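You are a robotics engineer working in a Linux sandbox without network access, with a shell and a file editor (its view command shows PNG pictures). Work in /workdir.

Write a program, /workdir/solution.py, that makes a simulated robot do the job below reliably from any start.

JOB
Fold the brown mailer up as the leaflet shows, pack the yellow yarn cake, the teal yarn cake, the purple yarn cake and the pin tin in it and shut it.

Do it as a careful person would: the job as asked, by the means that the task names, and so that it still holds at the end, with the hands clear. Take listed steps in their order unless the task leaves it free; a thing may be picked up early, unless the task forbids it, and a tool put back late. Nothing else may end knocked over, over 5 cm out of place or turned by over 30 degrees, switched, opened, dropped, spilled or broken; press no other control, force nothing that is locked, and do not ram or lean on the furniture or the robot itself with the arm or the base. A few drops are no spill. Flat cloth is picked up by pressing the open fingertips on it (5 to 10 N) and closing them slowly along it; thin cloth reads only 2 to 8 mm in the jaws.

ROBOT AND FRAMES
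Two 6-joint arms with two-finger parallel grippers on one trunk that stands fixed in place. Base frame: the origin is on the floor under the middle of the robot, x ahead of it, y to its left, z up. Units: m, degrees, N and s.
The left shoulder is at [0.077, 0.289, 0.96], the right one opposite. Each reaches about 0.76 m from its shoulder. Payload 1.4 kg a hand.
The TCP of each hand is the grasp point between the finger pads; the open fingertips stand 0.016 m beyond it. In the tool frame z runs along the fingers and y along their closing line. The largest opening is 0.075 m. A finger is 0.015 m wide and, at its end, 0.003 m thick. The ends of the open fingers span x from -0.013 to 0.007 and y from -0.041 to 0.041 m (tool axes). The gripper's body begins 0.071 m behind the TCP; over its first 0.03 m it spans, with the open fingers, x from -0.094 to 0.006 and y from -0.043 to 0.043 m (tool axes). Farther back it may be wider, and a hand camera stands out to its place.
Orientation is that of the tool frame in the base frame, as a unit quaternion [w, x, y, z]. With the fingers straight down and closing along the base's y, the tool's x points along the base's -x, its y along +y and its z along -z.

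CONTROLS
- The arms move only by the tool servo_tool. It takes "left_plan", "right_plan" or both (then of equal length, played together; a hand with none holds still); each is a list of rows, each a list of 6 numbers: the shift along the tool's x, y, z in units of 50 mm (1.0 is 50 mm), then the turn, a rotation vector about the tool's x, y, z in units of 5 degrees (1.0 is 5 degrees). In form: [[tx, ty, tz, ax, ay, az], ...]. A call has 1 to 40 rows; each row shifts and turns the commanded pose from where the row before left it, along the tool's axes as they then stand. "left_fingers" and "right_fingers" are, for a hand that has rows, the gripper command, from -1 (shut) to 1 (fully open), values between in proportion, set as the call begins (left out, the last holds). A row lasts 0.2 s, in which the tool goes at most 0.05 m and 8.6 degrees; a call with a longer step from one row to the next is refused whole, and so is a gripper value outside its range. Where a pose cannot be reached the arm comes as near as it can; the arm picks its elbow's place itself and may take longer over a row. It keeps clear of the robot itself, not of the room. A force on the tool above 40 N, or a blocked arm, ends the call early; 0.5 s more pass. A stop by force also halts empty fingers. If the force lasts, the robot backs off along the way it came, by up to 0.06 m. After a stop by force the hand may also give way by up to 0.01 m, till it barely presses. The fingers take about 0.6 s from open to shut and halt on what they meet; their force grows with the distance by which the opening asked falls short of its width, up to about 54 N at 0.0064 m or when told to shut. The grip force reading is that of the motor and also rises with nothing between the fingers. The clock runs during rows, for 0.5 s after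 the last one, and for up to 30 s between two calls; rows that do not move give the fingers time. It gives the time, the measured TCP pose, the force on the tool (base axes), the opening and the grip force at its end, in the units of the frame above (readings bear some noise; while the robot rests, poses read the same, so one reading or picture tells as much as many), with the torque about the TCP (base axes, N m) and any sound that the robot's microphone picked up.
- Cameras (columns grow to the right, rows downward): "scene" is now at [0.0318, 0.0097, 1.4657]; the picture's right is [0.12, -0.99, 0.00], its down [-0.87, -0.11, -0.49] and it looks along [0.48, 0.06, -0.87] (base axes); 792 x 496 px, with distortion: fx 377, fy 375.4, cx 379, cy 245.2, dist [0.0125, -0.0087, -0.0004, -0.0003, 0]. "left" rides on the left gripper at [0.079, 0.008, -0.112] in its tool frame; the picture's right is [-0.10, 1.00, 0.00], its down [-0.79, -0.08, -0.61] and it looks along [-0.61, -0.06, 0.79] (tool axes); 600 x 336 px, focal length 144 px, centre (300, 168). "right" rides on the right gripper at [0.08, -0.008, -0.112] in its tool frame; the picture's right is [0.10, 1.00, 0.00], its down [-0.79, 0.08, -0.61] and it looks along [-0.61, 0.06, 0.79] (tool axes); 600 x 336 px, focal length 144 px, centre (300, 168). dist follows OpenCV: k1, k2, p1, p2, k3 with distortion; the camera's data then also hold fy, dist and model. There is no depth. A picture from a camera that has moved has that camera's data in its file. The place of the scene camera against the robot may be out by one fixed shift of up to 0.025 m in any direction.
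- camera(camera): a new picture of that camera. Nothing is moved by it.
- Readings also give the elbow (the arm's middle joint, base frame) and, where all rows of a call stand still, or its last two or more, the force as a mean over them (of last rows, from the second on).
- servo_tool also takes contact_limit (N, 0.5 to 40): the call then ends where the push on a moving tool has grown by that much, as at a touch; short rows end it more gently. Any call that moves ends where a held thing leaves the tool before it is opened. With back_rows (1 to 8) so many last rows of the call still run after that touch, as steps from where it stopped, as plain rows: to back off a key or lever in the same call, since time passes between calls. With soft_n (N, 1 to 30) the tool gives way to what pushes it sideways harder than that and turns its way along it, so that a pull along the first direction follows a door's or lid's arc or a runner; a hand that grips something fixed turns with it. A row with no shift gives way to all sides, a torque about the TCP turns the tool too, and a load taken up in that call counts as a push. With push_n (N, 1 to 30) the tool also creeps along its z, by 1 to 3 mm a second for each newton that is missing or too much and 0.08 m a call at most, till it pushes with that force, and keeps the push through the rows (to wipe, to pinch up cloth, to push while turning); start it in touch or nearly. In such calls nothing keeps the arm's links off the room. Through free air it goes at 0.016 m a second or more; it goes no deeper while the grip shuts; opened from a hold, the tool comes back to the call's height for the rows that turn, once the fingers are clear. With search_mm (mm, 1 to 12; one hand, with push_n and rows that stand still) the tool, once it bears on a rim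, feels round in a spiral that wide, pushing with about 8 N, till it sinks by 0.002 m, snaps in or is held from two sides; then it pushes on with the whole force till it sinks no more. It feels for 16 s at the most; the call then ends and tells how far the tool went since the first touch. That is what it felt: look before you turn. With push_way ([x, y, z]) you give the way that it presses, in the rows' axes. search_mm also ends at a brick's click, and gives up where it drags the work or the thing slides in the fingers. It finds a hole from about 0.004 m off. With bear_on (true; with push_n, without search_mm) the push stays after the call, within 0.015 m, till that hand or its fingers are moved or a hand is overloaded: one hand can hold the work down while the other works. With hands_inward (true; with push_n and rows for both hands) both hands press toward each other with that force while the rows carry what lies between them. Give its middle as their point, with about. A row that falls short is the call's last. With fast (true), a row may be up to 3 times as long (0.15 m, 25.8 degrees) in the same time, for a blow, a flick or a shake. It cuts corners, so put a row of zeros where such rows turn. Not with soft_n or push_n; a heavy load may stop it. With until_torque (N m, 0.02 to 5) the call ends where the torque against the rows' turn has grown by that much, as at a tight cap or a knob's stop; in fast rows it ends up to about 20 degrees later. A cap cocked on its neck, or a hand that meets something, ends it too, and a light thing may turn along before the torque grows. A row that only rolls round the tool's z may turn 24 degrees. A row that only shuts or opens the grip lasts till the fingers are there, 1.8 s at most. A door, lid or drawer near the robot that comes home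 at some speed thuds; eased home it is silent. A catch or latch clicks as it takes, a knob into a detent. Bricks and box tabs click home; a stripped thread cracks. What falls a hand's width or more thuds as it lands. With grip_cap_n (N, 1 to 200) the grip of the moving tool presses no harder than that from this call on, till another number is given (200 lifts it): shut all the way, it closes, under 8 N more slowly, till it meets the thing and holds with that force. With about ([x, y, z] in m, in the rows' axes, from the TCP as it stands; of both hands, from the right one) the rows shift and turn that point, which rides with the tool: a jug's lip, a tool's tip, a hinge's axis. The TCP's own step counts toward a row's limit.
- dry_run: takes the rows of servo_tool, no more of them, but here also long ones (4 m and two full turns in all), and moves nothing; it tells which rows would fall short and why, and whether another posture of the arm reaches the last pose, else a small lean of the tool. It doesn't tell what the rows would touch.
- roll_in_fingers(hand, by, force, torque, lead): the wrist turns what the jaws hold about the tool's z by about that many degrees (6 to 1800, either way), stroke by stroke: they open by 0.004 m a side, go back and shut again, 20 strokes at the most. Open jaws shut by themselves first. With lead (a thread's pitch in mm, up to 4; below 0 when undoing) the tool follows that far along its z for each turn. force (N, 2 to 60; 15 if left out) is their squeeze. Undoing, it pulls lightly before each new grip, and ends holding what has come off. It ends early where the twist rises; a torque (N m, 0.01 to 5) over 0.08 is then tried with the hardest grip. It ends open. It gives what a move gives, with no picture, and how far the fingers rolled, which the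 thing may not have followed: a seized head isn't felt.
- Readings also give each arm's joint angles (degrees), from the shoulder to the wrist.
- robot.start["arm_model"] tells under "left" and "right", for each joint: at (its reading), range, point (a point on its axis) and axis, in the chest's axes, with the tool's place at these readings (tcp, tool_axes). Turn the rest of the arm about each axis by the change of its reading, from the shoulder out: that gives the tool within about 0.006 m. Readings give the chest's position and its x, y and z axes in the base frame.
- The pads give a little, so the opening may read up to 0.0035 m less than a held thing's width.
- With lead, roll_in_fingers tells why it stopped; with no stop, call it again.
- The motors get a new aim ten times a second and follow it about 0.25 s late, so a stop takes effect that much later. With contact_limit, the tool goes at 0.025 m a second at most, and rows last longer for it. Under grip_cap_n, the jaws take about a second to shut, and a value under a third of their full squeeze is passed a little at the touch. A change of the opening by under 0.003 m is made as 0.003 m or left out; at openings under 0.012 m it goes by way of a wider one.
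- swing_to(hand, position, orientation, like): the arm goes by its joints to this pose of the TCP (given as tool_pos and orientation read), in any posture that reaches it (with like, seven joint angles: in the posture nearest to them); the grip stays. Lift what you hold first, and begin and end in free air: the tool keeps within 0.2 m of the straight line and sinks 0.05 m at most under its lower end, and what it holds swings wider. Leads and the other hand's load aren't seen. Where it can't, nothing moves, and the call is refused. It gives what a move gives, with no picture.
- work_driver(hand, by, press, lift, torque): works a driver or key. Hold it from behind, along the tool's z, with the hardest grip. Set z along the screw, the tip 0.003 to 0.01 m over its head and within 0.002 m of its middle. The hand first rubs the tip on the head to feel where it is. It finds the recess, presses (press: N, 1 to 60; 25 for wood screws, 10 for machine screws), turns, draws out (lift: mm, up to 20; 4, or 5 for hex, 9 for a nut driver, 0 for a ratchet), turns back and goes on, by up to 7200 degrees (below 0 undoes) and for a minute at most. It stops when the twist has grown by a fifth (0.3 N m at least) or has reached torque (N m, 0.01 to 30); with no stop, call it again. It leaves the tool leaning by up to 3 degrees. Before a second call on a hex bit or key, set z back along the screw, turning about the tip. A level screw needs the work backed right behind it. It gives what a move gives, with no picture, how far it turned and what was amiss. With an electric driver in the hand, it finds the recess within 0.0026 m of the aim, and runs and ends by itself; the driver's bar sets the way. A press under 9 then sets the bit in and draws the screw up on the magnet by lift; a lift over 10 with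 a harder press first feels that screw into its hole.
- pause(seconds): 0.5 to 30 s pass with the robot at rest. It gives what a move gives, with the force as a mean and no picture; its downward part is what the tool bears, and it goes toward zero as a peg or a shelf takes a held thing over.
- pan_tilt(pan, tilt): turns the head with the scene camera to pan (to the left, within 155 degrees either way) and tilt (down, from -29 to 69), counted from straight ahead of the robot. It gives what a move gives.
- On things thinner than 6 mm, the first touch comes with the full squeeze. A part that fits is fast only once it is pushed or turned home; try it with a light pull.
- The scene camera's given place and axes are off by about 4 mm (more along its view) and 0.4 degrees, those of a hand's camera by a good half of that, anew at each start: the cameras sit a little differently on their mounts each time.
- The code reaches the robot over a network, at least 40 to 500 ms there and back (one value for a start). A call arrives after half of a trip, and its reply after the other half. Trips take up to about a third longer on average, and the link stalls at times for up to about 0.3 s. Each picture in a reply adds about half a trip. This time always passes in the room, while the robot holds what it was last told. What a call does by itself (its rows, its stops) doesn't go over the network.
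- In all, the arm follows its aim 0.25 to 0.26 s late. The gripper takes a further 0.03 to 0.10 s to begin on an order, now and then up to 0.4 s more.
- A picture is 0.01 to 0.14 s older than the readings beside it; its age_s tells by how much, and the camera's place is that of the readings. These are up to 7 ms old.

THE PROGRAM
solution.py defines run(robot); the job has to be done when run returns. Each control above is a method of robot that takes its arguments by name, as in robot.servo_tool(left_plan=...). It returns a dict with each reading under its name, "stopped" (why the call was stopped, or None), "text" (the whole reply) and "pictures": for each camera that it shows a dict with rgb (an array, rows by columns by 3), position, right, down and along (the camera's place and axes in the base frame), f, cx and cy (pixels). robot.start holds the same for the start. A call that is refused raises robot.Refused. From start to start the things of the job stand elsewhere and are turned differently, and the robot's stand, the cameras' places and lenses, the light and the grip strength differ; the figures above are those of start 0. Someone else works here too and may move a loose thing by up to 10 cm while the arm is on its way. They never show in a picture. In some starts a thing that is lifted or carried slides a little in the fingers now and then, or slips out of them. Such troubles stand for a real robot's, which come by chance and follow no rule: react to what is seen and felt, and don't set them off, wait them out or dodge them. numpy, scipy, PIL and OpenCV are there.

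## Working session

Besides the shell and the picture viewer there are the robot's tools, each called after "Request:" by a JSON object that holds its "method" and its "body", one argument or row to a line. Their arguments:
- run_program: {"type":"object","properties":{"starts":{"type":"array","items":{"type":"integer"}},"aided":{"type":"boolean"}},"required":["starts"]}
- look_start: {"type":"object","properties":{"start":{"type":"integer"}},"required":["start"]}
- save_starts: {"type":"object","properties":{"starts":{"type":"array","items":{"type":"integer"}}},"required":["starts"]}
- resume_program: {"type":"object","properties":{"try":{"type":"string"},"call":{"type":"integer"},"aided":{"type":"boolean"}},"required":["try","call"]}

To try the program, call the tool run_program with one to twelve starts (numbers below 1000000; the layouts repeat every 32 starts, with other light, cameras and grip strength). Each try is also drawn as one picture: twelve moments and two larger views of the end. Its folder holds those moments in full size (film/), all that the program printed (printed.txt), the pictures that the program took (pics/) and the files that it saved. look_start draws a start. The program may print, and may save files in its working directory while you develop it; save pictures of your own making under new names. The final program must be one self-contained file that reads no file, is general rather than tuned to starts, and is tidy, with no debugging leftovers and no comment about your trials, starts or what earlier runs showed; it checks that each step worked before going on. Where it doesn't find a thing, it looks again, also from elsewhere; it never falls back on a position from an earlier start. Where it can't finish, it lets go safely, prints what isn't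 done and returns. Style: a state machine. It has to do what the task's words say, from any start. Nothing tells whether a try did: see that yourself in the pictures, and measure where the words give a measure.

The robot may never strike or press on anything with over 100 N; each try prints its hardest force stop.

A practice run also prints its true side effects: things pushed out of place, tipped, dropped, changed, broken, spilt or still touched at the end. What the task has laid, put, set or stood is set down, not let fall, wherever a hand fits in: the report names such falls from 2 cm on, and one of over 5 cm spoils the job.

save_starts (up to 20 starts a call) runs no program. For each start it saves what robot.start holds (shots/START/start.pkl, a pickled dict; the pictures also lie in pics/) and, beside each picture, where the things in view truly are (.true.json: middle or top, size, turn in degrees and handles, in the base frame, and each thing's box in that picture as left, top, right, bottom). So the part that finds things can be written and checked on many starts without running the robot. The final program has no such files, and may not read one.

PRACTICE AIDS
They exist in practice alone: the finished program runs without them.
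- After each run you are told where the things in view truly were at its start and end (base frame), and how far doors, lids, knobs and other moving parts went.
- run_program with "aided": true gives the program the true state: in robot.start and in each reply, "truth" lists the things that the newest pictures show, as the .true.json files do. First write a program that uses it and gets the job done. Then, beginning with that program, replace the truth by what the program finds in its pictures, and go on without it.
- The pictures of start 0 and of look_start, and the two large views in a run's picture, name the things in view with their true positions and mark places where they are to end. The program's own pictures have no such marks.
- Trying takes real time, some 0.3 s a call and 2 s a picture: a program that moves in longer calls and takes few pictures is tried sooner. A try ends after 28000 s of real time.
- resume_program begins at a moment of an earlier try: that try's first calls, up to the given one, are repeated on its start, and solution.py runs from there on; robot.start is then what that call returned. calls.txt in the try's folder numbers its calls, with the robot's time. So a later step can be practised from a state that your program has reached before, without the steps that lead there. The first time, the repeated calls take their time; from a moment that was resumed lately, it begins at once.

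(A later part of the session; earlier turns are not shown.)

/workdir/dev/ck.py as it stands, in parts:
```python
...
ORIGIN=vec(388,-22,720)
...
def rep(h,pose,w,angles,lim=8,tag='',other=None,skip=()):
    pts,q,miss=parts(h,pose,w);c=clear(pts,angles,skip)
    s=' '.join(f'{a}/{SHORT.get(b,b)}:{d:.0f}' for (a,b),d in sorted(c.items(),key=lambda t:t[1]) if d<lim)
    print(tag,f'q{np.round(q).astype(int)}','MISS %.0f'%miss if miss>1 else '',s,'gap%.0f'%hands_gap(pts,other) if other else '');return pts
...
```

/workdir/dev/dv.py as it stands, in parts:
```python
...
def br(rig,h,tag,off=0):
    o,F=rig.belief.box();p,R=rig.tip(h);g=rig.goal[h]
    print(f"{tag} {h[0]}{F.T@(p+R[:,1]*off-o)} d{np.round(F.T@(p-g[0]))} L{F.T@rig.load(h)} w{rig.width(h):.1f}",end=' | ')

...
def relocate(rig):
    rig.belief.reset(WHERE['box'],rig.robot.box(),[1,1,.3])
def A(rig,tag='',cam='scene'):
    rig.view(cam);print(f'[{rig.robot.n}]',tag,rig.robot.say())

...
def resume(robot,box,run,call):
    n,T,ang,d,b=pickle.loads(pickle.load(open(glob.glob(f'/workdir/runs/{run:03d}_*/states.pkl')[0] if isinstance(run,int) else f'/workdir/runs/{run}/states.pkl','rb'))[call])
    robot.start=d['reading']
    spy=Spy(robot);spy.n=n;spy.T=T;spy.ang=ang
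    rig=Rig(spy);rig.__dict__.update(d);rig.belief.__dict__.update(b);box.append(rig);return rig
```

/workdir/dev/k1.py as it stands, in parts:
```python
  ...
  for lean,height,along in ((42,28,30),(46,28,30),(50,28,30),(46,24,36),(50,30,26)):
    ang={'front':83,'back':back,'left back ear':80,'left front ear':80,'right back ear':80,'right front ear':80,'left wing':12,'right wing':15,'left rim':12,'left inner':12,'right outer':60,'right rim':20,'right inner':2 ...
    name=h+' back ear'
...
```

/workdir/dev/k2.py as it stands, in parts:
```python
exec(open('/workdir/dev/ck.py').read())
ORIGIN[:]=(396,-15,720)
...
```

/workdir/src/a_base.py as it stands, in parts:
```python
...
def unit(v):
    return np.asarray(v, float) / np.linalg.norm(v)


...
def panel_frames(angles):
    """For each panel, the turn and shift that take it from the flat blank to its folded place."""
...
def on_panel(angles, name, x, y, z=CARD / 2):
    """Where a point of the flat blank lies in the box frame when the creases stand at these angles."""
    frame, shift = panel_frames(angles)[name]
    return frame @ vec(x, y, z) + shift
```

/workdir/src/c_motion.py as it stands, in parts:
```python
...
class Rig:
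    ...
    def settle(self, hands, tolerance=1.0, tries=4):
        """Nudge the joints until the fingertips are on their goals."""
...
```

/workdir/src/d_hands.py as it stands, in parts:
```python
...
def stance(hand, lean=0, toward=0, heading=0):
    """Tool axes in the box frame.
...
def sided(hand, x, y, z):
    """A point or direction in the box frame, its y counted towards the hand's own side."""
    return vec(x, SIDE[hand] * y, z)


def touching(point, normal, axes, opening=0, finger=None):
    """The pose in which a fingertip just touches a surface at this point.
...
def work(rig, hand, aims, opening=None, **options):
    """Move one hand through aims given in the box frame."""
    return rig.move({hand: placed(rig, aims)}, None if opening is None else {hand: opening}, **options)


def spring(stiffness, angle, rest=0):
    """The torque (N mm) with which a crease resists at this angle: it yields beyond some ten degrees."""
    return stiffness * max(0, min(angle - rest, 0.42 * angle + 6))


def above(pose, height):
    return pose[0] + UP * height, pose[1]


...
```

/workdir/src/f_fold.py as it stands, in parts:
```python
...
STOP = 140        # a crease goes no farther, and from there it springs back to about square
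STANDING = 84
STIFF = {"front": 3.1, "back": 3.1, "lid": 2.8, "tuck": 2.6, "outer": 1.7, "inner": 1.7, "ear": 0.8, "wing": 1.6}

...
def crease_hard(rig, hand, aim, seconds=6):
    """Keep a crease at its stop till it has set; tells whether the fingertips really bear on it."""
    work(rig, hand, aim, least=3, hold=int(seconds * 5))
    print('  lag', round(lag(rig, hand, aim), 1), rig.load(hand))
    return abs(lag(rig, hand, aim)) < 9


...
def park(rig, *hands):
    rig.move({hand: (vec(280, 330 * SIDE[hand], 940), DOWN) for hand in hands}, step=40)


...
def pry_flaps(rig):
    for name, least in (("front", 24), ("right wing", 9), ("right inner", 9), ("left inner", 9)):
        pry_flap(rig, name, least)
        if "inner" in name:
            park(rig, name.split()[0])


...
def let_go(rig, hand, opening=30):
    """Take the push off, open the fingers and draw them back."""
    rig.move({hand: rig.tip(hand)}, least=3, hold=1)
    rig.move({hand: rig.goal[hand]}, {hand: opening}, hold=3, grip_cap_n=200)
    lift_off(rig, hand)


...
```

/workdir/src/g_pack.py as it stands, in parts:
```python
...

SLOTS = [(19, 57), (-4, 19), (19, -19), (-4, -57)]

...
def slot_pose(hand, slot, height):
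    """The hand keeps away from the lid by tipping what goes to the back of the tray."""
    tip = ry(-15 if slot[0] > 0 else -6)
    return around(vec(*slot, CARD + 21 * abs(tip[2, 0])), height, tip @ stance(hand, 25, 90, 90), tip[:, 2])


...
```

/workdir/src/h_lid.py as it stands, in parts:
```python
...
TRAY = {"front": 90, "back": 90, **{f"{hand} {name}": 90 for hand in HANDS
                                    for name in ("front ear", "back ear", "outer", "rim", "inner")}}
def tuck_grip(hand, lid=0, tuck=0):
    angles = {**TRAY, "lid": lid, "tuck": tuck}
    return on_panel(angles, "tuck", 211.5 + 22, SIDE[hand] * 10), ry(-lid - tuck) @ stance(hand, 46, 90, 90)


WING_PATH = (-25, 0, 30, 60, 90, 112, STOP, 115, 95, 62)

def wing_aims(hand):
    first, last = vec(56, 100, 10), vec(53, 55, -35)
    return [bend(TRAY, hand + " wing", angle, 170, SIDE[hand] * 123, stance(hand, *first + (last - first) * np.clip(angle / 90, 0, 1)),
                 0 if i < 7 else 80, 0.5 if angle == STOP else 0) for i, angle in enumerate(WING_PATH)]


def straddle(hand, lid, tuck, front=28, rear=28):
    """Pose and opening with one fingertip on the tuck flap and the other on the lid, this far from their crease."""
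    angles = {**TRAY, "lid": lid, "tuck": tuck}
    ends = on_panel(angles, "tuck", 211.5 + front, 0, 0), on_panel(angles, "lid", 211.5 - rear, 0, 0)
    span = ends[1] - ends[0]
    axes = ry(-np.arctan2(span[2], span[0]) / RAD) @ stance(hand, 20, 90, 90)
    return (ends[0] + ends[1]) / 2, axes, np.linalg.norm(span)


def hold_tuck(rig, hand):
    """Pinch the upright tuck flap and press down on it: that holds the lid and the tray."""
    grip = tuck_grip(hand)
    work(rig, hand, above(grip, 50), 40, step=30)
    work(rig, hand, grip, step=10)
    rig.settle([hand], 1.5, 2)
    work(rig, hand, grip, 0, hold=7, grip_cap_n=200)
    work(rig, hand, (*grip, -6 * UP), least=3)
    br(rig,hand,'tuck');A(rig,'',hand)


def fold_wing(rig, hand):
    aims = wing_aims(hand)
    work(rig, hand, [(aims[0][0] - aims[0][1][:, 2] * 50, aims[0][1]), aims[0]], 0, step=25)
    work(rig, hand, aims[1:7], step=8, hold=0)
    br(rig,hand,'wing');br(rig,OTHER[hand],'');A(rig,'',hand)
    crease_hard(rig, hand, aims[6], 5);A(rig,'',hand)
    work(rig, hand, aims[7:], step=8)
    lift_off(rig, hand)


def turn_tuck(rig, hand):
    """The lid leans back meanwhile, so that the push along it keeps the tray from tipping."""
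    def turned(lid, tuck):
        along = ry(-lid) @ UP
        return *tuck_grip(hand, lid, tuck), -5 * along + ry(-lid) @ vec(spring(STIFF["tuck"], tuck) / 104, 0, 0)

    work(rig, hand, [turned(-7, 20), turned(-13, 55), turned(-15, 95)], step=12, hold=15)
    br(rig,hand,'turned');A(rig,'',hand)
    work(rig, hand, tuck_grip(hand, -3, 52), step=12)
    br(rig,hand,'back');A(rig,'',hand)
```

Request:
{"method": "resume_program", "body": {
  "try": "075_start12",
  "call": 425,
  "aided": true
}}

```text
start 12: the program ran to its end; ended at 1104 s after 74 calls; force stops 0; side effects: yarn box flap is still touched; picture: runs/077_start12/film.png
truly, at the start (base frame, m): brown mailer middle [0.384, -0.015, 0.721], turned -78.0 degrees; yellow yarn cake middle [0.503, -0.303, 0.734], turned 29.0 degrees; brown mailer inside top [0.388, -0.015, 0.723], turned -78.0 degrees; teal yarn cake middle [0.309, -0.266, 0.734], turned -35.0 degrees; purple yarn cake middle [0.41, 0.251, 0.734], turned -152.0 degrees; pin tin middle [0.492, 0.182, 0.73], turned 15.0 degrees; brown mailer right front ear middle [0.33, -0.147, 0.721], turned to -0.0 degrees (shut 90.0, open 0.0); brown mailer right wall top middle [0.415, -0.167, 0.721], turned to 0.0 degrees (shut 90.0, open 0.0); brown mailer right inner wall middle [0.421, -0.196, 0.721], turned to 0.0 degrees (shut 90.0, open 0.0); brown mailer right outer wall middle [0.409, -0.138, 0.721], turned to -0.0 degrees (shut 90.0, open 0.0); brown mailer right back ear middle [0.485, -0.116, 0.721], turned to 0.0 degrees (shut 90.0, open 0.0); brown mailer front wall middle [0.305, -0.031, 0.721], turned to 0.0 degrees (shut 90.0, open 0.0); brown mailer back wall middle [0.463, 0.001, 0.721], turned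 to -0.0 degrees (shut 90.0, open 0.0); brown mailer right lid wing middle [0.562, -0.087, 0.721], turned to 0.0 degrees (shut 90.0, open 0.0); brown mailer lid middle [0.54, 0.016, 0.721], turned to -0.0 degrees (shut 90.0, open 0.0); brown mailer left front ear middle [0.283, 0.085, 0.721], turned to -0.0 degrees (shut 90.0, open 0.0)
truly, at the end (base frame, m): brown mailer middle [0.397, -0.016, 0.721], turned -85.0 degrees; yellow yarn cake middle [0.416, -0.031, 0.737], turned 56.0 degrees; brown mailer inside top [0.401, -0.015, 0.723], turned -85.0 degrees; teal yarn cake middle [0.403, -0.073, 0.737], turned -7.0 degrees; purple yarn cake middle [0.389, 0.005, 0.737], turned -166.0 degrees; pin tin middle [0.41, 0.044, 0.733], turned 0.0 degrees; brown mailer tuck flap middle [0.449, -0.011, 0.902], turned to -1.0 degrees (shut 90.0, open 0.0); brown mailer lid middle [0.45, -0.011, 0.827], turned to 0.8 degrees (shut 90.0, open 0.0); brown mailer left lid wing middle [0.423, 0.073, 0.828], turned to 94.5 degrees (shut 90.0, open 0.0); brown mailer right lid wing middle [0.456, -0.117, 0.828], turned to 9.8 degrees (shut 90.0, open 0.0); brown mailer left wall top middle [0.388, 0.079, 0.775], turned to 77.7 degrees (shut 90.0, open 0.0); brown mailer back wall middle [0.451, -0.011, 0.748], turned to 90.2 degrees (shut 90.0, open 0.0); brown mailer left inner wall middle [0.389, 0.076, 0.75], turned to 101.3 degrees (shut 90.0, open 0.0); brown mailer left outer wall middle [0.388, 0.083, 0.748], turned to 89.6 degrees (shut 90.0, open 0.0); brown mailer right wall top middle [0.406, -0.11, 0.775], turned to 81.2 degrees (shut 90.0, open 0.0); brown mailer front wall middle [0.343, -0.02, 0.748], turned to 89.6 degrees (shut 90.0, open 0.0)
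truly, parts that move: brown mailer right front ear turns from 90 (shut) to 0 (open) degrees: -0 at the start, -0 to -0 on the way, -0 at the end; brown mailer right wall top turns from 90 (shut) to 0 (open) degrees: 0 at the start, 0 to 81.2 on the way, 81.2 at the end; brown mailer right inner wall turns from 90 (shut) to 0 (open) degrees: 0 at the start, 0 to 98 on the way, 98 at the end; brown mailer right outer wall turns from 90 (shut) to 0 (open) degrees: -0 at the start, -0 to 89.5 on the way, 89.5 at the end; brown mailer right back ear turns from 90 (shut) to 0 (open) degrees: 0 at the start, 0 to 0 on the way, 0 at the end; brown mailer front wall turns from 90 (shut) to 0 (open) degrees: 0 at the start, 0 to 89.6 on the way, 89.6 at the end; brown mailer back wall turns from 90 (shut) to 0 (open) degrees: -0 at the start, -0 to 90.4 on the way, 90.2 at the end; brown mailer right lid wing turns from 90 (shut) to 0 (open) degrees: 0 at the start, 0 to 9.8 on the way, 9.8 at the end
2  0.1  0.4] w41.3 | low l[-3.4 18.2 15.4] d[ 2.  3. -3.] L[-0.3 -0.   1.1] w41.3 | down l[-6.3 16.  14.8] d[-1.  0. -2.] L[ 0.1 -0.1 -0.8] w41.3 | [452]  box[396. -18.   5.] z1 t0 front:90 Lo:90 Lr:78 Li:101 Ro:90 Rr:81 Ri:98 Rw:10
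{'yell': (array([  67.9, -256.9,   14. ]), 0), 'teal': (array([-138.6, -299.1,   14. ]), 0), 'purp': (array([-6.2, 20.6, 17. ]), 0), 'pin ': (array([19.1, 57.6, 13. ]), 0)}
grip r[  67.2 -253.4   10.2] d[-2.  0. -2.] L[-0.1 -0.1  0.1] w41.3 | over r[ 15.7 -19.4  83.8] d[-0.  1.  0.] L[ 0.7  0.5 -1.2] w41.3 | low r[ 14.5 -15.4  21.3] d[-1.  0.  1.] L[ 0.9  0.5 -1.5] w41.3 | down r[ 15.  -16.1  19.4] d[-1. -0. -0.] L[ 0.8  0.5 -2.4] w41.3 | [465]  box[397. -18.   5.] z1 t0 front:90 Lo:90 Lr:78 Li:101 Ro:90 Rr:81 Ri:98 Rw:10
{'yell': (array([ 16.4, -18.5,  17. ]), 0), 'teal': (array([-139.6, -299. ,   14. ]), 0), 'purp': (array([-6.2, 20.6, 17. ]), 0), 'pin ': (array([18.1, 57.6, 13. ]), 0)}
grip r[-137.7 -296.    12.6] d[ 0. -0.  1.] L[ 0.6  0.5 -3.2] w41.3 | over r[ -6.4 -58.4  80.2] d[-1.  0. -1.] L[-0.3 -0.3  0.9] w41.3 | low r[  5.8 -51.9  24.7] d[11.  2.  7.] L[ 0.5  1.2 -4.7] w41.3 |    ![472] None ['the right forearm leant on something, up to 6 N']
down r[  6.8 -52.2  24.4] d[12.  1.  8.] L[ 0.2  1.3 -5.8] w41.3 |    ![473] None ['the right forearm leant on something, up to 6 N']
   ![474] None ['the right forearm leant on something, up to 6 N']
[476]  box[397. -17.   5.] z1 t0 front:90 Lo:90 Lr:78 Li:101 Ro:90 Rr:81 Ri:98 Rw:10
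{'yell': (array([ 17.6, -16.6,  17. ]), 0), 'teal': (array([  2. , -57.4,  17. ]), 0), 'purp': (array([-6.1, 21.6, 17. ]), 0), 'pin ': (array([19.2, 58.6, 13. ]), 0)}
tuck r[ 53.2 -10.3 178.6] d[-1. -0. -2.] L[ 0.   0.1 -6.1] w2.1 | [481]  box[397. -16.   5.] z1 t0 front:90 back:90 tuck:-1 Lr:78 Ro:90 Rr:81 Ri:98 Rw:10
wing l[ 34.4  56.8 125.8] d[ 7. -6.  8.] L[ 1.5 -0.3  0.6] w0.0 |  r[ 52.6 -10.2 178.8] d[-1. -0. -2.] L[ 0.1  0.1 -6.3] w2.1 | [484]  box[396. -17.   5.] z2 t0 front:90 back:90 lid:1 tuck:-1 Lo:90 Lr:78 Li:101 Lfe:90 Lw:159 Rw:10
  lag -9.5 [0.3 1.  0.9]
[486]  box[396. -17.   5.] z2 t0 front:90 back:90 lid:1 tuck:-1 Lo:90 Lr:78 Li:101 Lfe:90 Lw:160 Rw:10
[493]  box[397. -16.   5.] z1 t0 tuck:-1 Lo:90 Lr:78 Li:101 Lfe:90 Lw:94 Ro:90 Rr:81 Ri:98 Rw:10
tuck l[ 52.6  11.1 177.7] d[-1.  1. -3.] L[-0.1  0.5 -5.7] w2.1 | [499]  box[397. -16.   5.] z1 t0 front:90 back:90 lid:1 tuck:-1 Lo:90 Lr:78 Li:101 Lw:94 Rr:81 Rw:10
FAILURE the right hand cannot reach [ 494. -165.  865.]
END call 499
```

```bash
cd /workdir; python3 - <<'EOF'
p='src/g_pack.py';s=open(p).read()
s=s.replace('[(19, 57), (-4, 19), (19, -19), (-4, -57)]','[(20, 57), (-3, 19), (20, -19), (-3, -57)]').replace('ry(-15 if slot[0] > 0 else -6)','ry(-18 if slot[0] > 0 else -10)')
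open(p,'w').write(s)
p='src/f_fold.py';s=open(p).read()
s=s.replace('"wing": 1.6','"wing": 1.1')
open(p,'w').write(s)
p='src/h_lid.py';s=open(p).read()
s=s.replace('first, last = vec(56, 100, 10)','first, last = vec(56, 88, 0)').replace('WING_PATH = (-25,','WING_PATH = (-20,').replace(', 0.5 if angle == STOP else 0)',')')
s=s.replace("[(aims[0][0] - aims[0][1][:, 2] * 50, aims[0][1]), aims[0]]","[(aims[0][0] + sided(hand, 0, 35, 0), aims[0][1]), aims[0]]")
s=s.replace("    crease_hard(rig, hand, aims[6], 5);A(rig,'',hand)","    rig.settle([hand], 1.5, 3);br(rig,hand,'wing')\n    rig.robot.pause(seconds=5);A(rig,'',hand)")
a=s.index('def straddle(');b=s.index('def hold_tuck(')
s=s[:a]+'''def straddle(hand, lid, tuck, tilt, force=1.0):
    """The aim at which the front fingertip holds the tuck flap so far folded, the other one behind the lid."""
    angles = {**TRAY, "lid": lid, "tuck": tuck}
    frame, shift = panel_frames(angles)["tuck"]
    axes = ry(-tilt) @ stance(hand, np.interp(tilt, (-20, 30), (38, 15)), 90, 90)
    place = frame @ vec(211.5 + 28, 0, 0) + shift
    push = force * spring(STIFF["tuck"], tuck, 45) / (28 * np.sin(tuck * RAD)) * unit(vec(54, 0, 54.6) - place)
    return *touching(place, -frame[:, 2], axes, STRADDLE, vec(-1, 0, 0)), push


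STRADDLE = 36


'''+s[b:]
open(p,'w').write(s)
EOF
cat > dev/k0.py <<'EOF'
exec(open('/workdir/dev/ck.py').read())
ORIGIN[:]=(400,-20,720)
W2={**TRAY,'left wing':86,'right wing':86}
for h in HANDS:
    for a,aim in zip(WING_PATH[:3],wing_aims(h)):
        rep(h,aim[:2],0,{**TRAY,h+' wing':max(a,0)},10,f'{h} wing {a}')
    for l,t,tl in ((5,45,-15),(8,70,-18),(10,90,-20),(12,112,-20),(35,112,0),(60,112,25),(72,112,35)):
        p,R,f=straddle(h,l,t,tl);rep(h,(p,R),36,{**W2,'lid':l,'tuck':t},10,f'{h} straddle {l} {t} {p} {f}')
EOF
python3 dev/k0.py
cat > solution.py <<'EOF'
exec(open('/workdir/dev/dv.py').read())
@dev
def run(robot,box):
    rig=resume(robot,box,77,499);relocate(rig)
    fold_wing(rig,'right');park(rig,'right');A(rig,'','left')
    turn_tuck(rig,'left');let_go(rig,'left');park(rig,'left');A(rig);relocate(rig)
EOF
```

```text
left wing -20 q[ 6 49 84 35 35 13]   
left wing 0 q[ 6 46 88 34 35 12]  tip/Lw:0 fing/Lw:2 
left wing 30 q[  6  35 109  10  39  30]  tip/Lw:0 fing/Lw:5 
left straddle 5 45 [ 45.9   0.  175.8] [ 0.  0. -0.] q[ 30  55  43  74  52 -52]  tip/tuck:0 
left straddle 8 70 [ 31.8   0.  163.2] [ 0.9  0.  -2.3] q[ 30  53  51  70  50 -52]  tip/tuck:0 tip/lid:6 
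left straddle 10 90 [ 25.6   0.  151.5] [ 1.7  0.  -3.7] q[ 30  53  55  67  48 -51]  tip/tuck:0 tip/lid:1 fing/lid:7 fing/tuck:10 
left straddle 12 112 [ 24.6   0.  138.6] [ 2.5  0.  -4.7] q[ 30  53  58  64  48 -51]  tip/tuck:0 tip/lid:0 fing/lid:7 fing/tuck:8 
left straddle 35 112 [ -5.4   0.  119. ] [ 4.1  0.  -3.4] q[ 39  35  90  37  68 -47]  tip/lid:0 tip/tuck:0 fing/tuck:8 fing/lid:8 
left straddle 60 112 [-26.5   0.   87.8] [ 5.1  0.  -1.3] q[ 53  29 111  11  98 -43]  tip/tuck:0 tip/lid:1 fing/tuck:8 fing/lid:10 
left straddle 72 112 [-31.1   0.   69.8] [ 5.3  0.  -0.2] q[ 57  31 118  -2 109 -43]  tip/tuck:0 tip/lid:0 tip/front:7 fing/tuck:8 fing/lid:9 
right wing -20 q[ 1 50 81 44 34  4]   
right wing 0 q[ 1 48 85 43 34  3]  tip/Rw:0 fing/Rw:2 
right wing 30 q[  0  36 107  18  37  21]  tip/Rw:0 fing/Rw:5 
right straddle 5 45 [ 45.9  -0.  175.8] [ 0.  0. -0.] q[ 26  49  53  73  52 -58]  tip/tuck:0 
right straddle 8 70 [ 31.8  -0.  163.2] [ 0.9  0.  -2.3] q[ 26  48  59  70  49 -57]  tip/tuck:0 tip/lid:6 
right straddle 10 90 [ 25.6  -0.  151.5] [ 1.7  0.  -3.7] q[ 26  48  62  68  48 -57]  tip/tuck:0 tip/lid:1 fing/lid:7 fing/tuck:10 
right straddle 12 112 [ 24.6  -0.  138.6] [ 2.5  0.  -4.7] q[ 26  49  65  65  48 -57]  tip/tuck:0 tip/lid:0 fing/lid:7 fing/tuck:8 
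right straddle 35 112 [ -5.4  -0.  119. ] [ 4.1  0.  -3.4] q[ 35  30  97  36  67 -52]  tip/lid:0 tip/tuck:0 fing/tuck:8 fing/lid:8 
right straddle 60 112 [-26.5  -0.   87.8] [ 5.1  0.  -1.3] q[ 49  23 120   7  96 -47]  tip/tuck:0 tip/lid:1 fing/tuck:8 fing/lid:10 
right straddle 72 112 [-31.1  -0.   69.8] [ 5.3  0.  -0.2] q[ 54  26 127  -8 107 -46]  tip/tuck:0 tip/lid:0 tip/front:7 fing/tuck:8 fing/lid:9 
```

Request:
{"method": "resume_program", "body": {
  "try": "077_start12",
  "call": 499,
  "aided": true
}}

```text
start 12: the program ran to its end; ended at 1155 s after 21 calls; force stops 0; side effects: none; picture: runs/078_start12/film.png
truly, at the start (base frame, m): brown mailer middle [0.384, -0.015, 0.721], turned -78.0 degrees; yellow yarn cake middle [0.503, -0.303, 0.734], turned 29.0 degrees; brown mailer inside top [0.388, -0.015, 0.723], turned -78.0 degrees; teal yarn cake middle [0.309, -0.266, 0.734], turned -35.0 degrees; purple yarn cake middle [0.41, 0.251, 0.734], turned -152.0 degrees; pin tin middle [0.492, 0.182, 0.73], turned 15.0 degrees; brown mailer right front ear middle [0.33, -0.147, 0.721], turned to -0.0 degrees (shut 90.0, open 0.0); brown mailer right wall top middle [0.415, -0.167, 0.721], turned to 0.0 degrees (shut 90.0, open 0.0); brown mailer right inner wall middle [0.421, -0.196, 0.721], turned to 0.0 degrees (shut 90.0, open 0.0); brown mailer right outer wall middle [0.409, -0.138, 0.721], turned to -0.0 degrees (shut 90.0, open 0.0); brown mailer right back ear middle [0.485, -0.116, 0.721], turned to 0.0 degrees (shut 90.0, open 0.0); brown mailer front wall middle [0.305, -0.031, 0.721], turned to 0.0 degrees (shut 90.0, open 0.0); brown mailer back wall middle [0.463, 0.001, 0.721], turned to -0.0 degrees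 (shut 90.0, open 0.0); brown mailer right lid wing middle [0.562, -0.087, 0.721], turned to 0.0 degrees (shut 90.0, open 0.0); brown mailer lid middle [0.54, 0.016, 0.721], turned to -0.0 degrees (shut 90.0, open 0.0); brown mailer left front ear middle [0.283, 0.085, 0.721], turned to -0.0 degrees (shut 90.0, open 0.0)
truly, at the end (base frame, m): brown mailer middle [0.409, -0.018, 0.721], turned -84.0 degrees; yellow yarn cake middle [0.428, -0.033, 0.737], turned 56.0 degrees; brown mailer inside top [0.413, -0.017, 0.723], turned -84.0 degrees; teal yarn cake middle [0.416, -0.075, 0.737], turned -7.0 degrees; purple yarn cake middle [0.4, 0.002, 0.737], turned -166.0 degrees; pin tin middle [0.422, 0.042, 0.733], turned 1.0 degrees; brown mailer right lid wing middle [0.453, -0.104, 0.828], turned to 79.3 degrees (shut 90.0, open 0.0); brown mailer right wall top middle [0.418, -0.112, 0.775], turned to 81.2 degrees (shut 90.0, open 0.0); brown mailer left lid wing middle [0.435, 0.071, 0.828], turned to 94.4 degrees (shut 90.0, open 0.0); brown mailer left wall top middle [0.399, 0.077, 0.775], turned to 77.7 degrees (shut 90.0, open 0.0); brown mailer right outer wall middle [0.419, -0.116, 0.748], turned to 89.5 degrees (shut 90.0, open 0.0); brown mailer right inner wall middle [0.418, -0.109, 0.75], turned to 98.0 degrees (shut 90.0, open 0.0); brown mailer left outer wall middle [0.399, 0.08, 0.748], turned to 89.6 degrees (shut 90.0, open 0.0); brown mailer left inner wall middle [0.4, 0.073, 0.75], turned to 101.4 degrees (shut 90.0, open 0.0); brown mailer tuck flap middle [0.445, -0.014, 0.895], turned to 46.0 degrees (shut 90.0, open 0.0); brown mailer front wall middle [0.355, -0.023, 0.748], turned to 89.6 degrees (shut 90.0, open 0.0)
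truly, parts that move: brown mailer right front ear turns from 90 (shut) to 0 (open) degrees: -0 at the start, -0 to 89.5 on the way, 89.5 at the end; brown mailer right wall top turns from 90 (shut) to 0 (open) degrees: 0 at the start, 0 to 81.2 on the way, 81.2 at the end; brown mailer right inner wall turns from 90 (shut) to 0 (open) degrees: 0 at the start, 0 to 98 on the way, 98 at the end; brown mailer right outer wall turns from 90 (shut) to 0 (open) degrees: -0 at the start, -0 to 89.5 on the way, 89.5 at the end; brown mailer right back ear turns from 90 (shut) to 0 (open) degrees: 0 at the start, 0 to 0 on the way, 0 at the end; brown mailer front wall turns from 90 (shut) to 0 (open) degrees: 0 at the start, 0 to 89.6 on the way, 89.6 at the end; brown mailer back wall turns from 90 (shut) to 0 (open) degrees: -0 at the start, -0 to 90.4 on the way, 90.1 at the end; brown mailer right lid wing turns from 90 (shut) to 0 (open) degrees: 0 at the start, 0 to 142.2 on the way, 79.3 at the end
wing r[ 27.9 -66.9 116.7] d[ 1. -4. -1.] L[ 3.5  4.6 -1.8] w0.0 |  l[ 52.9  11.4 177.7] d[-1.  1. -3.] L[-0.1  0.3 -5.9] w2.1 | [502]  box[397. -16.   5.] z2 t0 front:90 back:90 lid:1 tuck:-1 Lw:94 Ro:90 Rr:81 Ri:98 Rfe:90 Rw:133
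wing r[ 27.5 -62.7 117.9] d[0. 0. 0.] L[0.9 0.5 0.4] w0.0 | [507]  box[397. -16.   5.] z2 t0 front:90 back:90 lid:1 tuck:-1 Lw:94 Ro:90 Rr:81 Ri:98 Rfe:90 Rw:136
[511]  box[397. -16.   5.] z2 t0 front:90 back:90 lid:1 tuck:-1 Lo:90 Lr:78 Li:101 Lw:94 Rr:81 Rw:79
turned l[ 60.5  11.8 156.8] d[ 1.  2. -2.] L[-1.1  0.3 -4.7] w2.1 | [513]  box[398. -17.   6.] z14 t14 front:90 back:90 lid:3 tuck:88 Lo:90 Lr:78 Li:101 Lw:94 Rr:81 Rw:79
back l[ 45.9   8.9 173.4] d[ 3. -1.  0.] L[-2.1  1.2  0.6] w2.1 | [515]  box[408. -18.   5.] z1 t0 front:90 back:90 lid:1 tuck:48 Lo:90 Lr:78 Li:101 Lw:94 Rr:81 Rw:79
[520]  box[409. -18.   6.] z1 t0 tuck:46 Lo:90 Lr:78 Li:101 Lw:94 Ro:90 Rr:81 Ri:98 Rfe:90 Rw:79
END call 520
```

```bash
cd /workdir; python3 - <<'EOF'
p='src/h_lid.py';s=open(p).read()
s=s.replace('(-20, 0, 30, 60, 90, 112, STOP, 115, 95, 62)','(-20, 0, 30, 60, 90, 120, 153, 120, 95, 62)')
s=s[:s.index('def turn_tuck(')]+'''def hold_side(rig, hand):
    """Pinch a finished side wall near the front and press it on the table."""
    grip = sided(hand, -16, 94.8, 37), stance(hand, 48)
    work(rig, hand, above(grip, 55), 34, step=30)
    work(rig, hand, grip, step=10)
    rig.settle([hand], 1.5, 2)
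    work(rig, hand, grip, 0, hold=7, grip_cap_n=12)
    work(rig, hand, (*grip, -8 * UP), least=3)
    br(rig,hand,'side');A(rig,'',hand)


def turn_tuck(rig, hand):
    def turned(tuck, rest=0):
        return *tuck_grip(hand, 2, tuck), vec(spring(STIFF["tuck"], tuck, rest) / 104, 0, -1.5)

    work(rig, hand, [turned(0), turned(30), turned(60), turned(90)], step=12, hold=15)
    br(rig,hand,'turned');A(rig,'',hand)
    work(rig, hand, turned(48, 48), step=12)
    br(rig,hand,'back');A(rig,'',hand)


def roll_tuck(rig, hand):
    first = straddle(hand, 3, 38, -15, 0)
    work(rig, hand, above(first, 30), STRADDLE, step=20)
    for a in ((3,38,-15,0),(6,70,-18),(9,90,-20),(12,112,-20)):
        work(rig, hand, straddle(hand,*a), step=6)
        br(rig,hand,a);A(rig,'',OTHER[hand])
    rig.settle([hand], 1.5, 3)
    br(rig,hand,'settled');A(rig,'',hand)
    work(rig, hand, straddle(hand, 12, 112, -20), STRADDLE - 3, hold=3)
    work(rig, hand, straddle(hand, 12, 112, -20, 0), least=3)
    br(rig,hand,'free');A(rig,'',hand)


def lower_lid(rig, hand):
    for lid in (25,40,55,64,72):
        place, axes, _ = straddle(hand, lid, 112, lid - 32)
        work(rig, hand, (place, axes, ry(-lid) @ vec(-spring(STIFF["lid"], lid) / 85, 0, 0)), step=8)
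        br(rig,hand,lid);A(rig,'','right')
'''
open(p,'w').write(s)
EOF
cat > solution.py <<'EOF'
exec(open('/workdir/dev/dv.py').read())
@dev
def run(robot,box):
    rig=resume(robot,box,78,511);relocate(rig)
    hold_side(rig,'right')
    turn_tuck(rig,'left');let_go(rig,'left',STRADDLE);A(rig,'','left');relocate(rig)
    roll_tuck(rig,'left')
    let_go(rig,'right')
    work(rig,'right',(vec(-60,-190,60),stance('right',15,90,75)),step=30);A(rig,'','right')
    lower_lid(rig,'left')
EOF
```

```text
(no output)
```

Request:
{"method": "resume_program", "body": {
  "try": "078_start12",
  "call": 511,
  "aided": true
}}

```text
start 12: the program ran to its end; ended at 1142 s after 5 calls; force stops 0; side effects: yarn box flap is still touched; yarn box right side is still touched; yarn box right inner is still touched; picture: runs/079_start12/film.png
truly, at the start (base frame, m): brown mailer middle [0.384, -0.015, 0.721], turned -78.0 degrees; yellow yarn cake middle [0.503, -0.303, 0.734], turned 29.0 degrees; brown mailer inside top [0.388, -0.015, 0.723], turned -78.0 degrees; teal yarn cake middle [0.309, -0.266, 0.734], turned -35.0 degrees; purple yarn cake middle [0.41, 0.251, 0.734], turned -152.0 degrees; pin tin middle [0.492, 0.182, 0.73], turned 15.0 degrees; brown mailer right front ear middle [0.33, -0.147, 0.721], turned to -0.0 degrees (shut 90.0, open 0.0); brown mailer right wall top middle [0.415, -0.167, 0.721], turned to 0.0 degrees (shut 90.0, open 0.0); brown mailer right inner wall middle [0.421, -0.196, 0.721], turned to 0.0 degrees (shut 90.0, open 0.0); brown mailer right outer wall middle [0.409, -0.138, 0.721], turned to -0.0 degrees (shut 90.0, open 0.0); brown mailer right back ear middle [0.485, -0.116, 0.721], turned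 to 0.0 degrees (shut 90.0, open 0.0); brown mailer front wall middle [0.305, -0.031, 0.721], turned to 0.0 degrees (shut 90.0, open 0.0); brown mailer back wall middle [0.463, 0.001, 0.721], turned to -0.0 degrees (shut 90.0, open 0.0); brown mailer right lid wing middle [0.562, -0.087, 0.721], turned to 0.0 degrees (shut 90.0, open 0.0); brown mailer lid middle [0.54, 0.016, 0.721], turned to -0.0 degrees (shut 90.0, open 0.0); brown mailer left front ear middle [0.283, 0.085, 0.721], turned to -0.0 degrees (shut 90.0, open 0.0)
truly, at the end (base frame, m): brown mailer middle [0.397, -0.016, 0.721], turned -85.0 degrees; yellow yarn cake middle [0.416, -0.031, 0.737], turned 56.0 degrees; brown mailer inside top [0.401, -0.015, 0.723], turned -85.0 degrees; teal yarn cake middle [0.404, -0.073, 0.737], turned -7.0 degrees; purple yarn cake middle [0.389, 0.005, 0.737], turned -166.0 degrees; pin tin middle [0.411, 0.044, 0.733], turned 0.0 degrees; brown mailer right front ear middle [0.376, -0.113, 0.747], turned to 89.8 degrees (shut 90.0, open 0.0); brown mailer tuck flap middle [0.45, -0.011, 0.902], turned to -1.0 degrees (shut 90.0, open 0.0); brown mailer right wall top middle [0.406, -0.11, 0.775], turned to 81.4 degrees (shut 90.0, open 0.0); brown mailer right inner wall middle [0.406, -0.107, 0.749], turned to 99.1 degrees (shut 90.0, open 0.0); brown mailer right outer wall middle [0.407, -0.113, 0.748], turned to 90.4 degrees (shut 90.0, open 0.0); brown mailer right lid wing middle [0.44, -0.102, 0.828], turned to 79.3 degrees (shut 90.0, open 0.0); brown mailer lid middle [0.45, -0.01, 0.827], turned to 0.6 degrees (shut 90.0, open 0.0); brown mailer front wall middle [0.344, -0.021, 0.748], turned to 89.6 degrees (shut 90.0, open 0.0); brown mailer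 left lid wing middle [0.423, 0.073, 0.828], turned to 94.5 degrees (shut 90.0, open 0.0); brown mailer back wall middle [0.451, -0.01, 0.748], turned to 90.2 degrees (shut 90.0, open 0.0)
truly, parts that move: brown mailer right front ear turns from 90 (shut) to 0 (open) degrees: -0 at the start, -0 to 89.8 on the way, 89.8 at the end; brown mailer right wall top turns from 90 (shut) to 0 (open) degrees: 0 at the start, 0 to 81.4 on the way, 81.4 at the end; brown mailer right inner wall turns from 90 (shut) to 0 (open) degrees: 0 at the start, 0 to 99.1 on the way, 99.1 at the end; brown mailer right outer wall turns from 90 (shut) to 0 (open) degrees: -0 at the start, -0 to 90.4 on the way, 90.4 at the end; brown mailer right back ear turns from 90 (shut) to 0 (open) degrees: 0 at the start, 0 to 0 on the way, 0 at the end; brown mailer front wall turns from 90 (shut) to 0 (open) degrees: 0 at the start, 0 to 89.6 on the way, 89.6 at the end; brown mailer back wall turns from 90 (shut) to 0 (open) degrees: -0 at the start, -0 to 90.2 on the way, 90.2 at the end; brown mailer right lid wing turns from 90 (shut) to 0 (open) degrees: 0 at the start, 0 to 142.2 on the way, 79.3 at the end
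side r[-18.3 -95.3  35.1] d[-2. -0. -2.] L[ 0.3  0.  -8.5] w9.1 | [516]  box[397. -16.   5.] z1 t0 front:90 back:90 lid:1 tuck:-1 Lw:94 Ro:90 Rr:81 Ri:99 Rfe:90 Rw:79
FAILURE the left hand cannot reach [424.  -4. 878.]
END call 516
```

```bash
cd /workdir; cat > dev/k0.py <<'EOF'
exec(open('/workdir/dev/ck.py').read())
W2={**TRAY,'left wing':86,'right wing':86}
h='left'
for ox,yaw in ((388,0),(405,0)):
  ORIGIN[:]=(ox,-20,720)
  for lean in (46,56,64):
    for t in (0,80,92):
        p=on_panel({**TRAY,'tuck':t},'tuck',211.5+22,25),ry(-t)@stance(h,lean,90,90)
        rep(h,p,3,{**W2,'tuck':t},10,f'{ox} {lean} {t}',skip=['tuck'])
EOF
python3 dev/k0.py
```

```text
388 46 0 q[ 27  30  88  37  50 -54]   
388 46 80 q[ 44  34 150 -84  87 -83] MISS 2  
388 46 92 q[ 44  35 150 -84  89 -91] MISS 9  
388 56 0 q[ 24  28  97  24  41 -52]   
388 56 80 q[ 37  34 150 -84  70 -85] MISS 3  
388 56 92 q[ 37  35 150 -84  70 -94] MISS 8  
388 64 0 q[ 21  27 103  12  33 -48]   
388 64 80 q[ 32  35 149 -84  57 -86] MISS 3 fing/Lw:7 body/Lw:8 
388 64 92 q[ 31  37 148 -84  55 -97] MISS 7 body/Lw:2 fing/Lw:2 
405 46 0 q[ 26  34  82  40  50 -55]   
405 46 80 q[ 41  36 147 -84  85 -83] MISS 1  
405 46 92 q[ 42  37 147 -84  86 -91] MISS 8  
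405 56 0 q[ 23  31  91  27  40 -53]   
405 56 80 q[ 35  36 147 -84  68 -85] MISS 2  
405 56 92 q[ 35  37 147 -84  68 -95] MISS 7  
405 64 0 q[ 21  31  98  15  33 -49]   
405 64 80 q[ 30  37 145 -84  55 -86] MISS 2 fing/Lw:7 body/Lw:8 
405 64 92 q[ 29  39 145 -84  54 -97] MISS 6 body/Lw:2 fing/Lw:2 
```

```bash
cd /workdir; python3 - <<'EOF'
p='src/h_lid.py';s=open(p).read()
s=s.replace('turned(60), turned(90)], step=12, hold=15','turned(55), turned(74)], step=12, hold=20').replace('turned(48, 48)','turned(39, 39)').replace('tuck_grip(hand, 2, tuck)','tuck_grip(hand, 1, tuck)')
s=s.replace('straddle(hand, 3, 38, -15, 0)','straddle(hand, 2, 28, -15, 0)').replace('((3,38,-15,0),(6,70,-18)','((2,28,-15,0),(4,50,-16),(6,70,-18)').replace('tuck, 45)','tuck, 38)')
open(p,'w').write(s)
EOF
sed -i 's/resume(robot,box,78,511)/resume(robot,box,79,516)/; s/^    hold_side.*$//' solution.py
```

```text
(no output)
```

Request:
{"method": "resume_program", "body": {
  "try": "079_start12",
  "call": 516,
  "aided": true
}}

```text
start 12: the program ran to its end; ended at 1208 s after 41 calls; force stops 0; side effects: yarn box lid is still touched; yarn box flap is still touched; picture: runs/080_start12/film.png
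truly, at the start (base frame, m): brown mailer middle [0.384, -0.015, 0.721], turned -78.0 degrees; yellow yarn cake middle [0.503, -0.303, 0.734], turned 29.0 degrees; brown mailer inside top [0.388, -0.015, 0.723], turned -78.0 degrees; teal yarn cake middle [0.309, -0.266, 0.734], turned -35.0 degrees; purple yarn cake middle [0.41, 0.251, 0.734], turned -152.0 degrees; pin tin middle [0.492, 0.182, 0.73], turned 15.0 degrees; brown mailer right front ear middle [0.33, -0.147, 0.721], turned to -0.0 degrees (shut 90.0, open 0.0); brown mailer right wall top middle [0.415, -0.167, 0.721], turned to 0.0 degrees (shut 90.0, open 0.0); brown mailer right inner wall middle [0.421, -0.196, 0.721], turned to 0.0 degrees (shut 90.0, open 0.0); brown mailer right outer wall middle [0.409, -0.138, 0.721], turned to -0.0 degrees (shut 90.0, open 0.0); brown mailer right back ear middle [0.485, -0.116, 0.721], turned to 0.0 degrees (shut 90.0, open 0.0); brown mailer front wall middle [0.305, -0.031, 0.721], turned to 0.0 degrees (shut 90.0, open 0.0); brown mailer back wall middle [0.463, 0.001, 0.721], turned to -0.0 degrees (shut 90.0, open 0.0); brown mailer right lid wing middle [0.562, -0.087, 0.721], turned to 0.0 degrees (shut 90.0, open 0.0); brown mailer lid middle [0.54, 0.016, 0.721], turned to -0.0 degrees (shut 90.0, open 0.0); brown mailer left front ear middle [0.283, 0.085, 0.721], turned to -0.0 degrees (shut 90.0, open 0.0)
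truly, at the end (base frame, m): brown mailer middle [0.396, -0.019, 0.721], turned -85.0 degrees; brown mailer tuck flap middle [0.352, -0.023, 0.787], turned to 113.0 degrees (shut 90.0, open 0.0); brown mailer lid middle [0.399, -0.018, 0.792], turned to 68.6 degrees (shut 90.0, open 0.0); brown mailer front wall middle [0.342, -0.023, 0.748], turned to 89.7 degrees (shut 90.0, open 0.0); brown mailer left lid wing middle [0.384, 0.066, 0.775], turned to 94.4 degrees (shut 90.0, open 0.0); brown mailer right lid wing middle [0.4, -0.106, 0.775], turned to 88.1 degrees (shut 90.0, open 0.0); brown mailer right wall top middle [0.404, -0.114, 0.774], turned to 91.1 degrees (shut 90.0, open 0.0); brown mailer left wall top middle [0.388, 0.076, 0.775], turned to 77.6 degrees (shut 90.0, open 0.0); brown mailer left inner wall middle [0.388, 0.072, 0.75], turned to 101.4 degrees (shut 90.0, open 0.0); brown mailer right outer wall middle [0.405, -0.117, 0.748], turned to 89.5 degrees (shut 90.0, open 0.0)
truly, parts that move: brown mailer right front ear turns from 90 (shut) to 0 (open) degrees: -0 at the start, -0 to 89.8 on the way, 89.5 at the end; brown mailer right wall top turns from 90 (shut) to 0 (open) degrees: 0 at the start, 0 to 92.4 on the way, 91.1 at the end; brown mailer right inner wall turns from 90 (shut) to 0 (open) degrees: 0 at the start, 0 to 99.1 on the way, 88.1 at the end; brown mailer right outer wall turns from 90 (shut) to 0 (open) degrees: -0 at the start, -0 to 90.4 on the way, 89.5 at the end; brown mailer right back ear turns from 90 (shut) to 0 (open) degrees: 0 at the start, 0 to 89.7 on the way, 89.5 at the end; brown mailer front wall turns from 90 (shut) to 0 (open) degrees: 0 at the start, 0 to 89.7 on the way, 89.7 at the end;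 brown mailer back wall turns from 90 (shut) to 0 (open) degrees: -0 at the start, -0 to 91.5 on the way, 91.5 at the end; brown mailer right lid wing turns from 90 (shut) to 0 (open) degrees: 0 at the start, 0 to 88.1 on the way, 88.1 at the end
90 back:89 lid:2 tuck:74 Lw:94 Ro:90 Rr:81 Ri:99 Rfe:90 Rw:79
back l[ 41.8  10.8 175.1] d[ 4.  1. -1.] L[-3.6  2.4  1. ] w2.1 | [520]  box[398. -16.   5.] z2 t0 front:90 tuck:41 Lw:94 Ro:90 Rr:81 Ri:99 Rfe:90 Rbe:90 Rw:79
[524]  box[398. -16.   5.] z1 t0 front:90 back:90 tuck:40 Lw:94 Ro:90 Rr:81 Ri:99 Rfe:90 Rw:79
(2, 28, -15, 0) l[ 60.    1.8 178.1] d[ 0.  2. -3.] L[-0.2 -0.2  0.1] w36.0 | [527]  box[398. -16.   5.] z1 t0 front:90 back:90 lid:1 tuck:40 Lw:94 Ro:90 Rr:81 Ri:99 Rfe:90 Rw:79
(4, 50, -16) l[ 48.4   1.7 172.2] d[ 2.  2. -2.] L[-0.3  0.  -0.7] w36.0 | [529]  box[398. -16.   5.] z1 t0 front:90 back:91 lid:6 tuck:42 Lw:94 Ro:90 Rr:81 Ri:99 Rfe:90 Rw:79
(6, 70, -18) l[ 37.8   1.4 163.5] d[ 2.  1. -1.] L[ 0.6 -0.4 -2.9] w36.0 | [531]  box[398. -16.   5.] z1 t0 front:90 back:91 lid:9 tuck:53 Lw:94 Ro:90 Rr:81 Ri:99 Rfe:90 Rw:79
(9, 90, -20) l[ 29.5   2.  156.8] d[2. 2. 5.] L[ 1.5 -1.2 -4.6] w36.0 | [533]  box[398. -16.   5.] z1 t0 front:90 back:91 lid:13 tuck:61 Lw:94 Ro:90 Rr:81 Ri:99 Rfe:90 Rw:79
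(12, 112, -20) l[ 29.1   2.2 154.2] d[ 5.  2. 16.] L[  2.4  -4.1 -12.2] w36.4 | [535]  box[398. -16.   5.] z1 t0 front:90 back:91 lid:13 tuck:61 Lw:94 Ro:90 Rr:81 Ri:99 Rfe:90 Rw:79
settled l[ 26.7   0.8 150.8] d[ 2.  1. 12.] L[  1.5 -10.5 -26.3] w36.7 | [539]  box[398. -16.   5.] z1 t0 front:90 back:91 lid:13 tuck:61 Lw:94 Ro:90 Rr:81 Ri:99 Rfe:90 Rw:79
free l[ 26.2   0.  157.5] d[ 2.  0. 19.] L[-0.  -3.  -6.3] w32.9 | [542]  box[398. -16.   5.] z1 t0 front:90 back:92 lid:14 tuck:58 Lw:94 Ro:90 Rr:81 Ri:99 Rfe:90 Rw:79
[547]  box[396. -19.   5.] z1 t0 back:92 lid:15 tuck:48 Lr:78 Li:101 Lw:94 Ro:90 Rr:80 Ri:99 Rw:79
25 l[ -2.5  -2.9 143.3] d[-9. -3. 14.] L[ 1.6 -1.7 -5.9] w32.9 | [549]  box[396. -19.   5.] z1 t0 front:90 back:92 lid:29 tuck:61 Lr:78 Lw:94 Ro:90 Rr:80 Ri:99 Rw:81
40 l[ -6.3  -3.6 137.3] d[ 4. -4. 23.] L[ 2.  -3.1 -8.9] w32.5 | [551]  box[396. -19.   5.] z1 t0 front:90 back:91 lid:32 tuck:84 Lr:78 Lw:94 Ro:90 Rr:86 Ri:95 Rw:82
55 l[-10.  -10.2 114.9] d[ 14. -10.  19.] L[ 0.1 -1.  -6.1] w33.3 | [553]  box[396. -19.   5.] z1 t0 front:90 back:91 lid:32 tuck:122 Lr:78 Lw:94 Ro:90 Rr:86 Ri:94 Rw:82
64 l[ -9.6 -10.4 109.4] d[ 19. -10.  26.] L[-0.9 -0.9 -6.3] w33.3 | [555]  box[396. -19.   5.] z1 t0 front:90 back:91 lid:48 tuck:124 Lr:78 Lw:94 Ro:90 Rr:91 Ri:88 Rw:88
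72 l[-35.2  -7.5  70.7] d[-3. -7. -0.] L[ 0.6  0.7 -1.4] w33.3 | [557]  box[396. -19.   5.] z1 t0 front:90 back:92 lid:69 tuck:113 Lr:78 Li:101 Lw:94 Rr:91 Ri:88 Rw:88
END call 557
```

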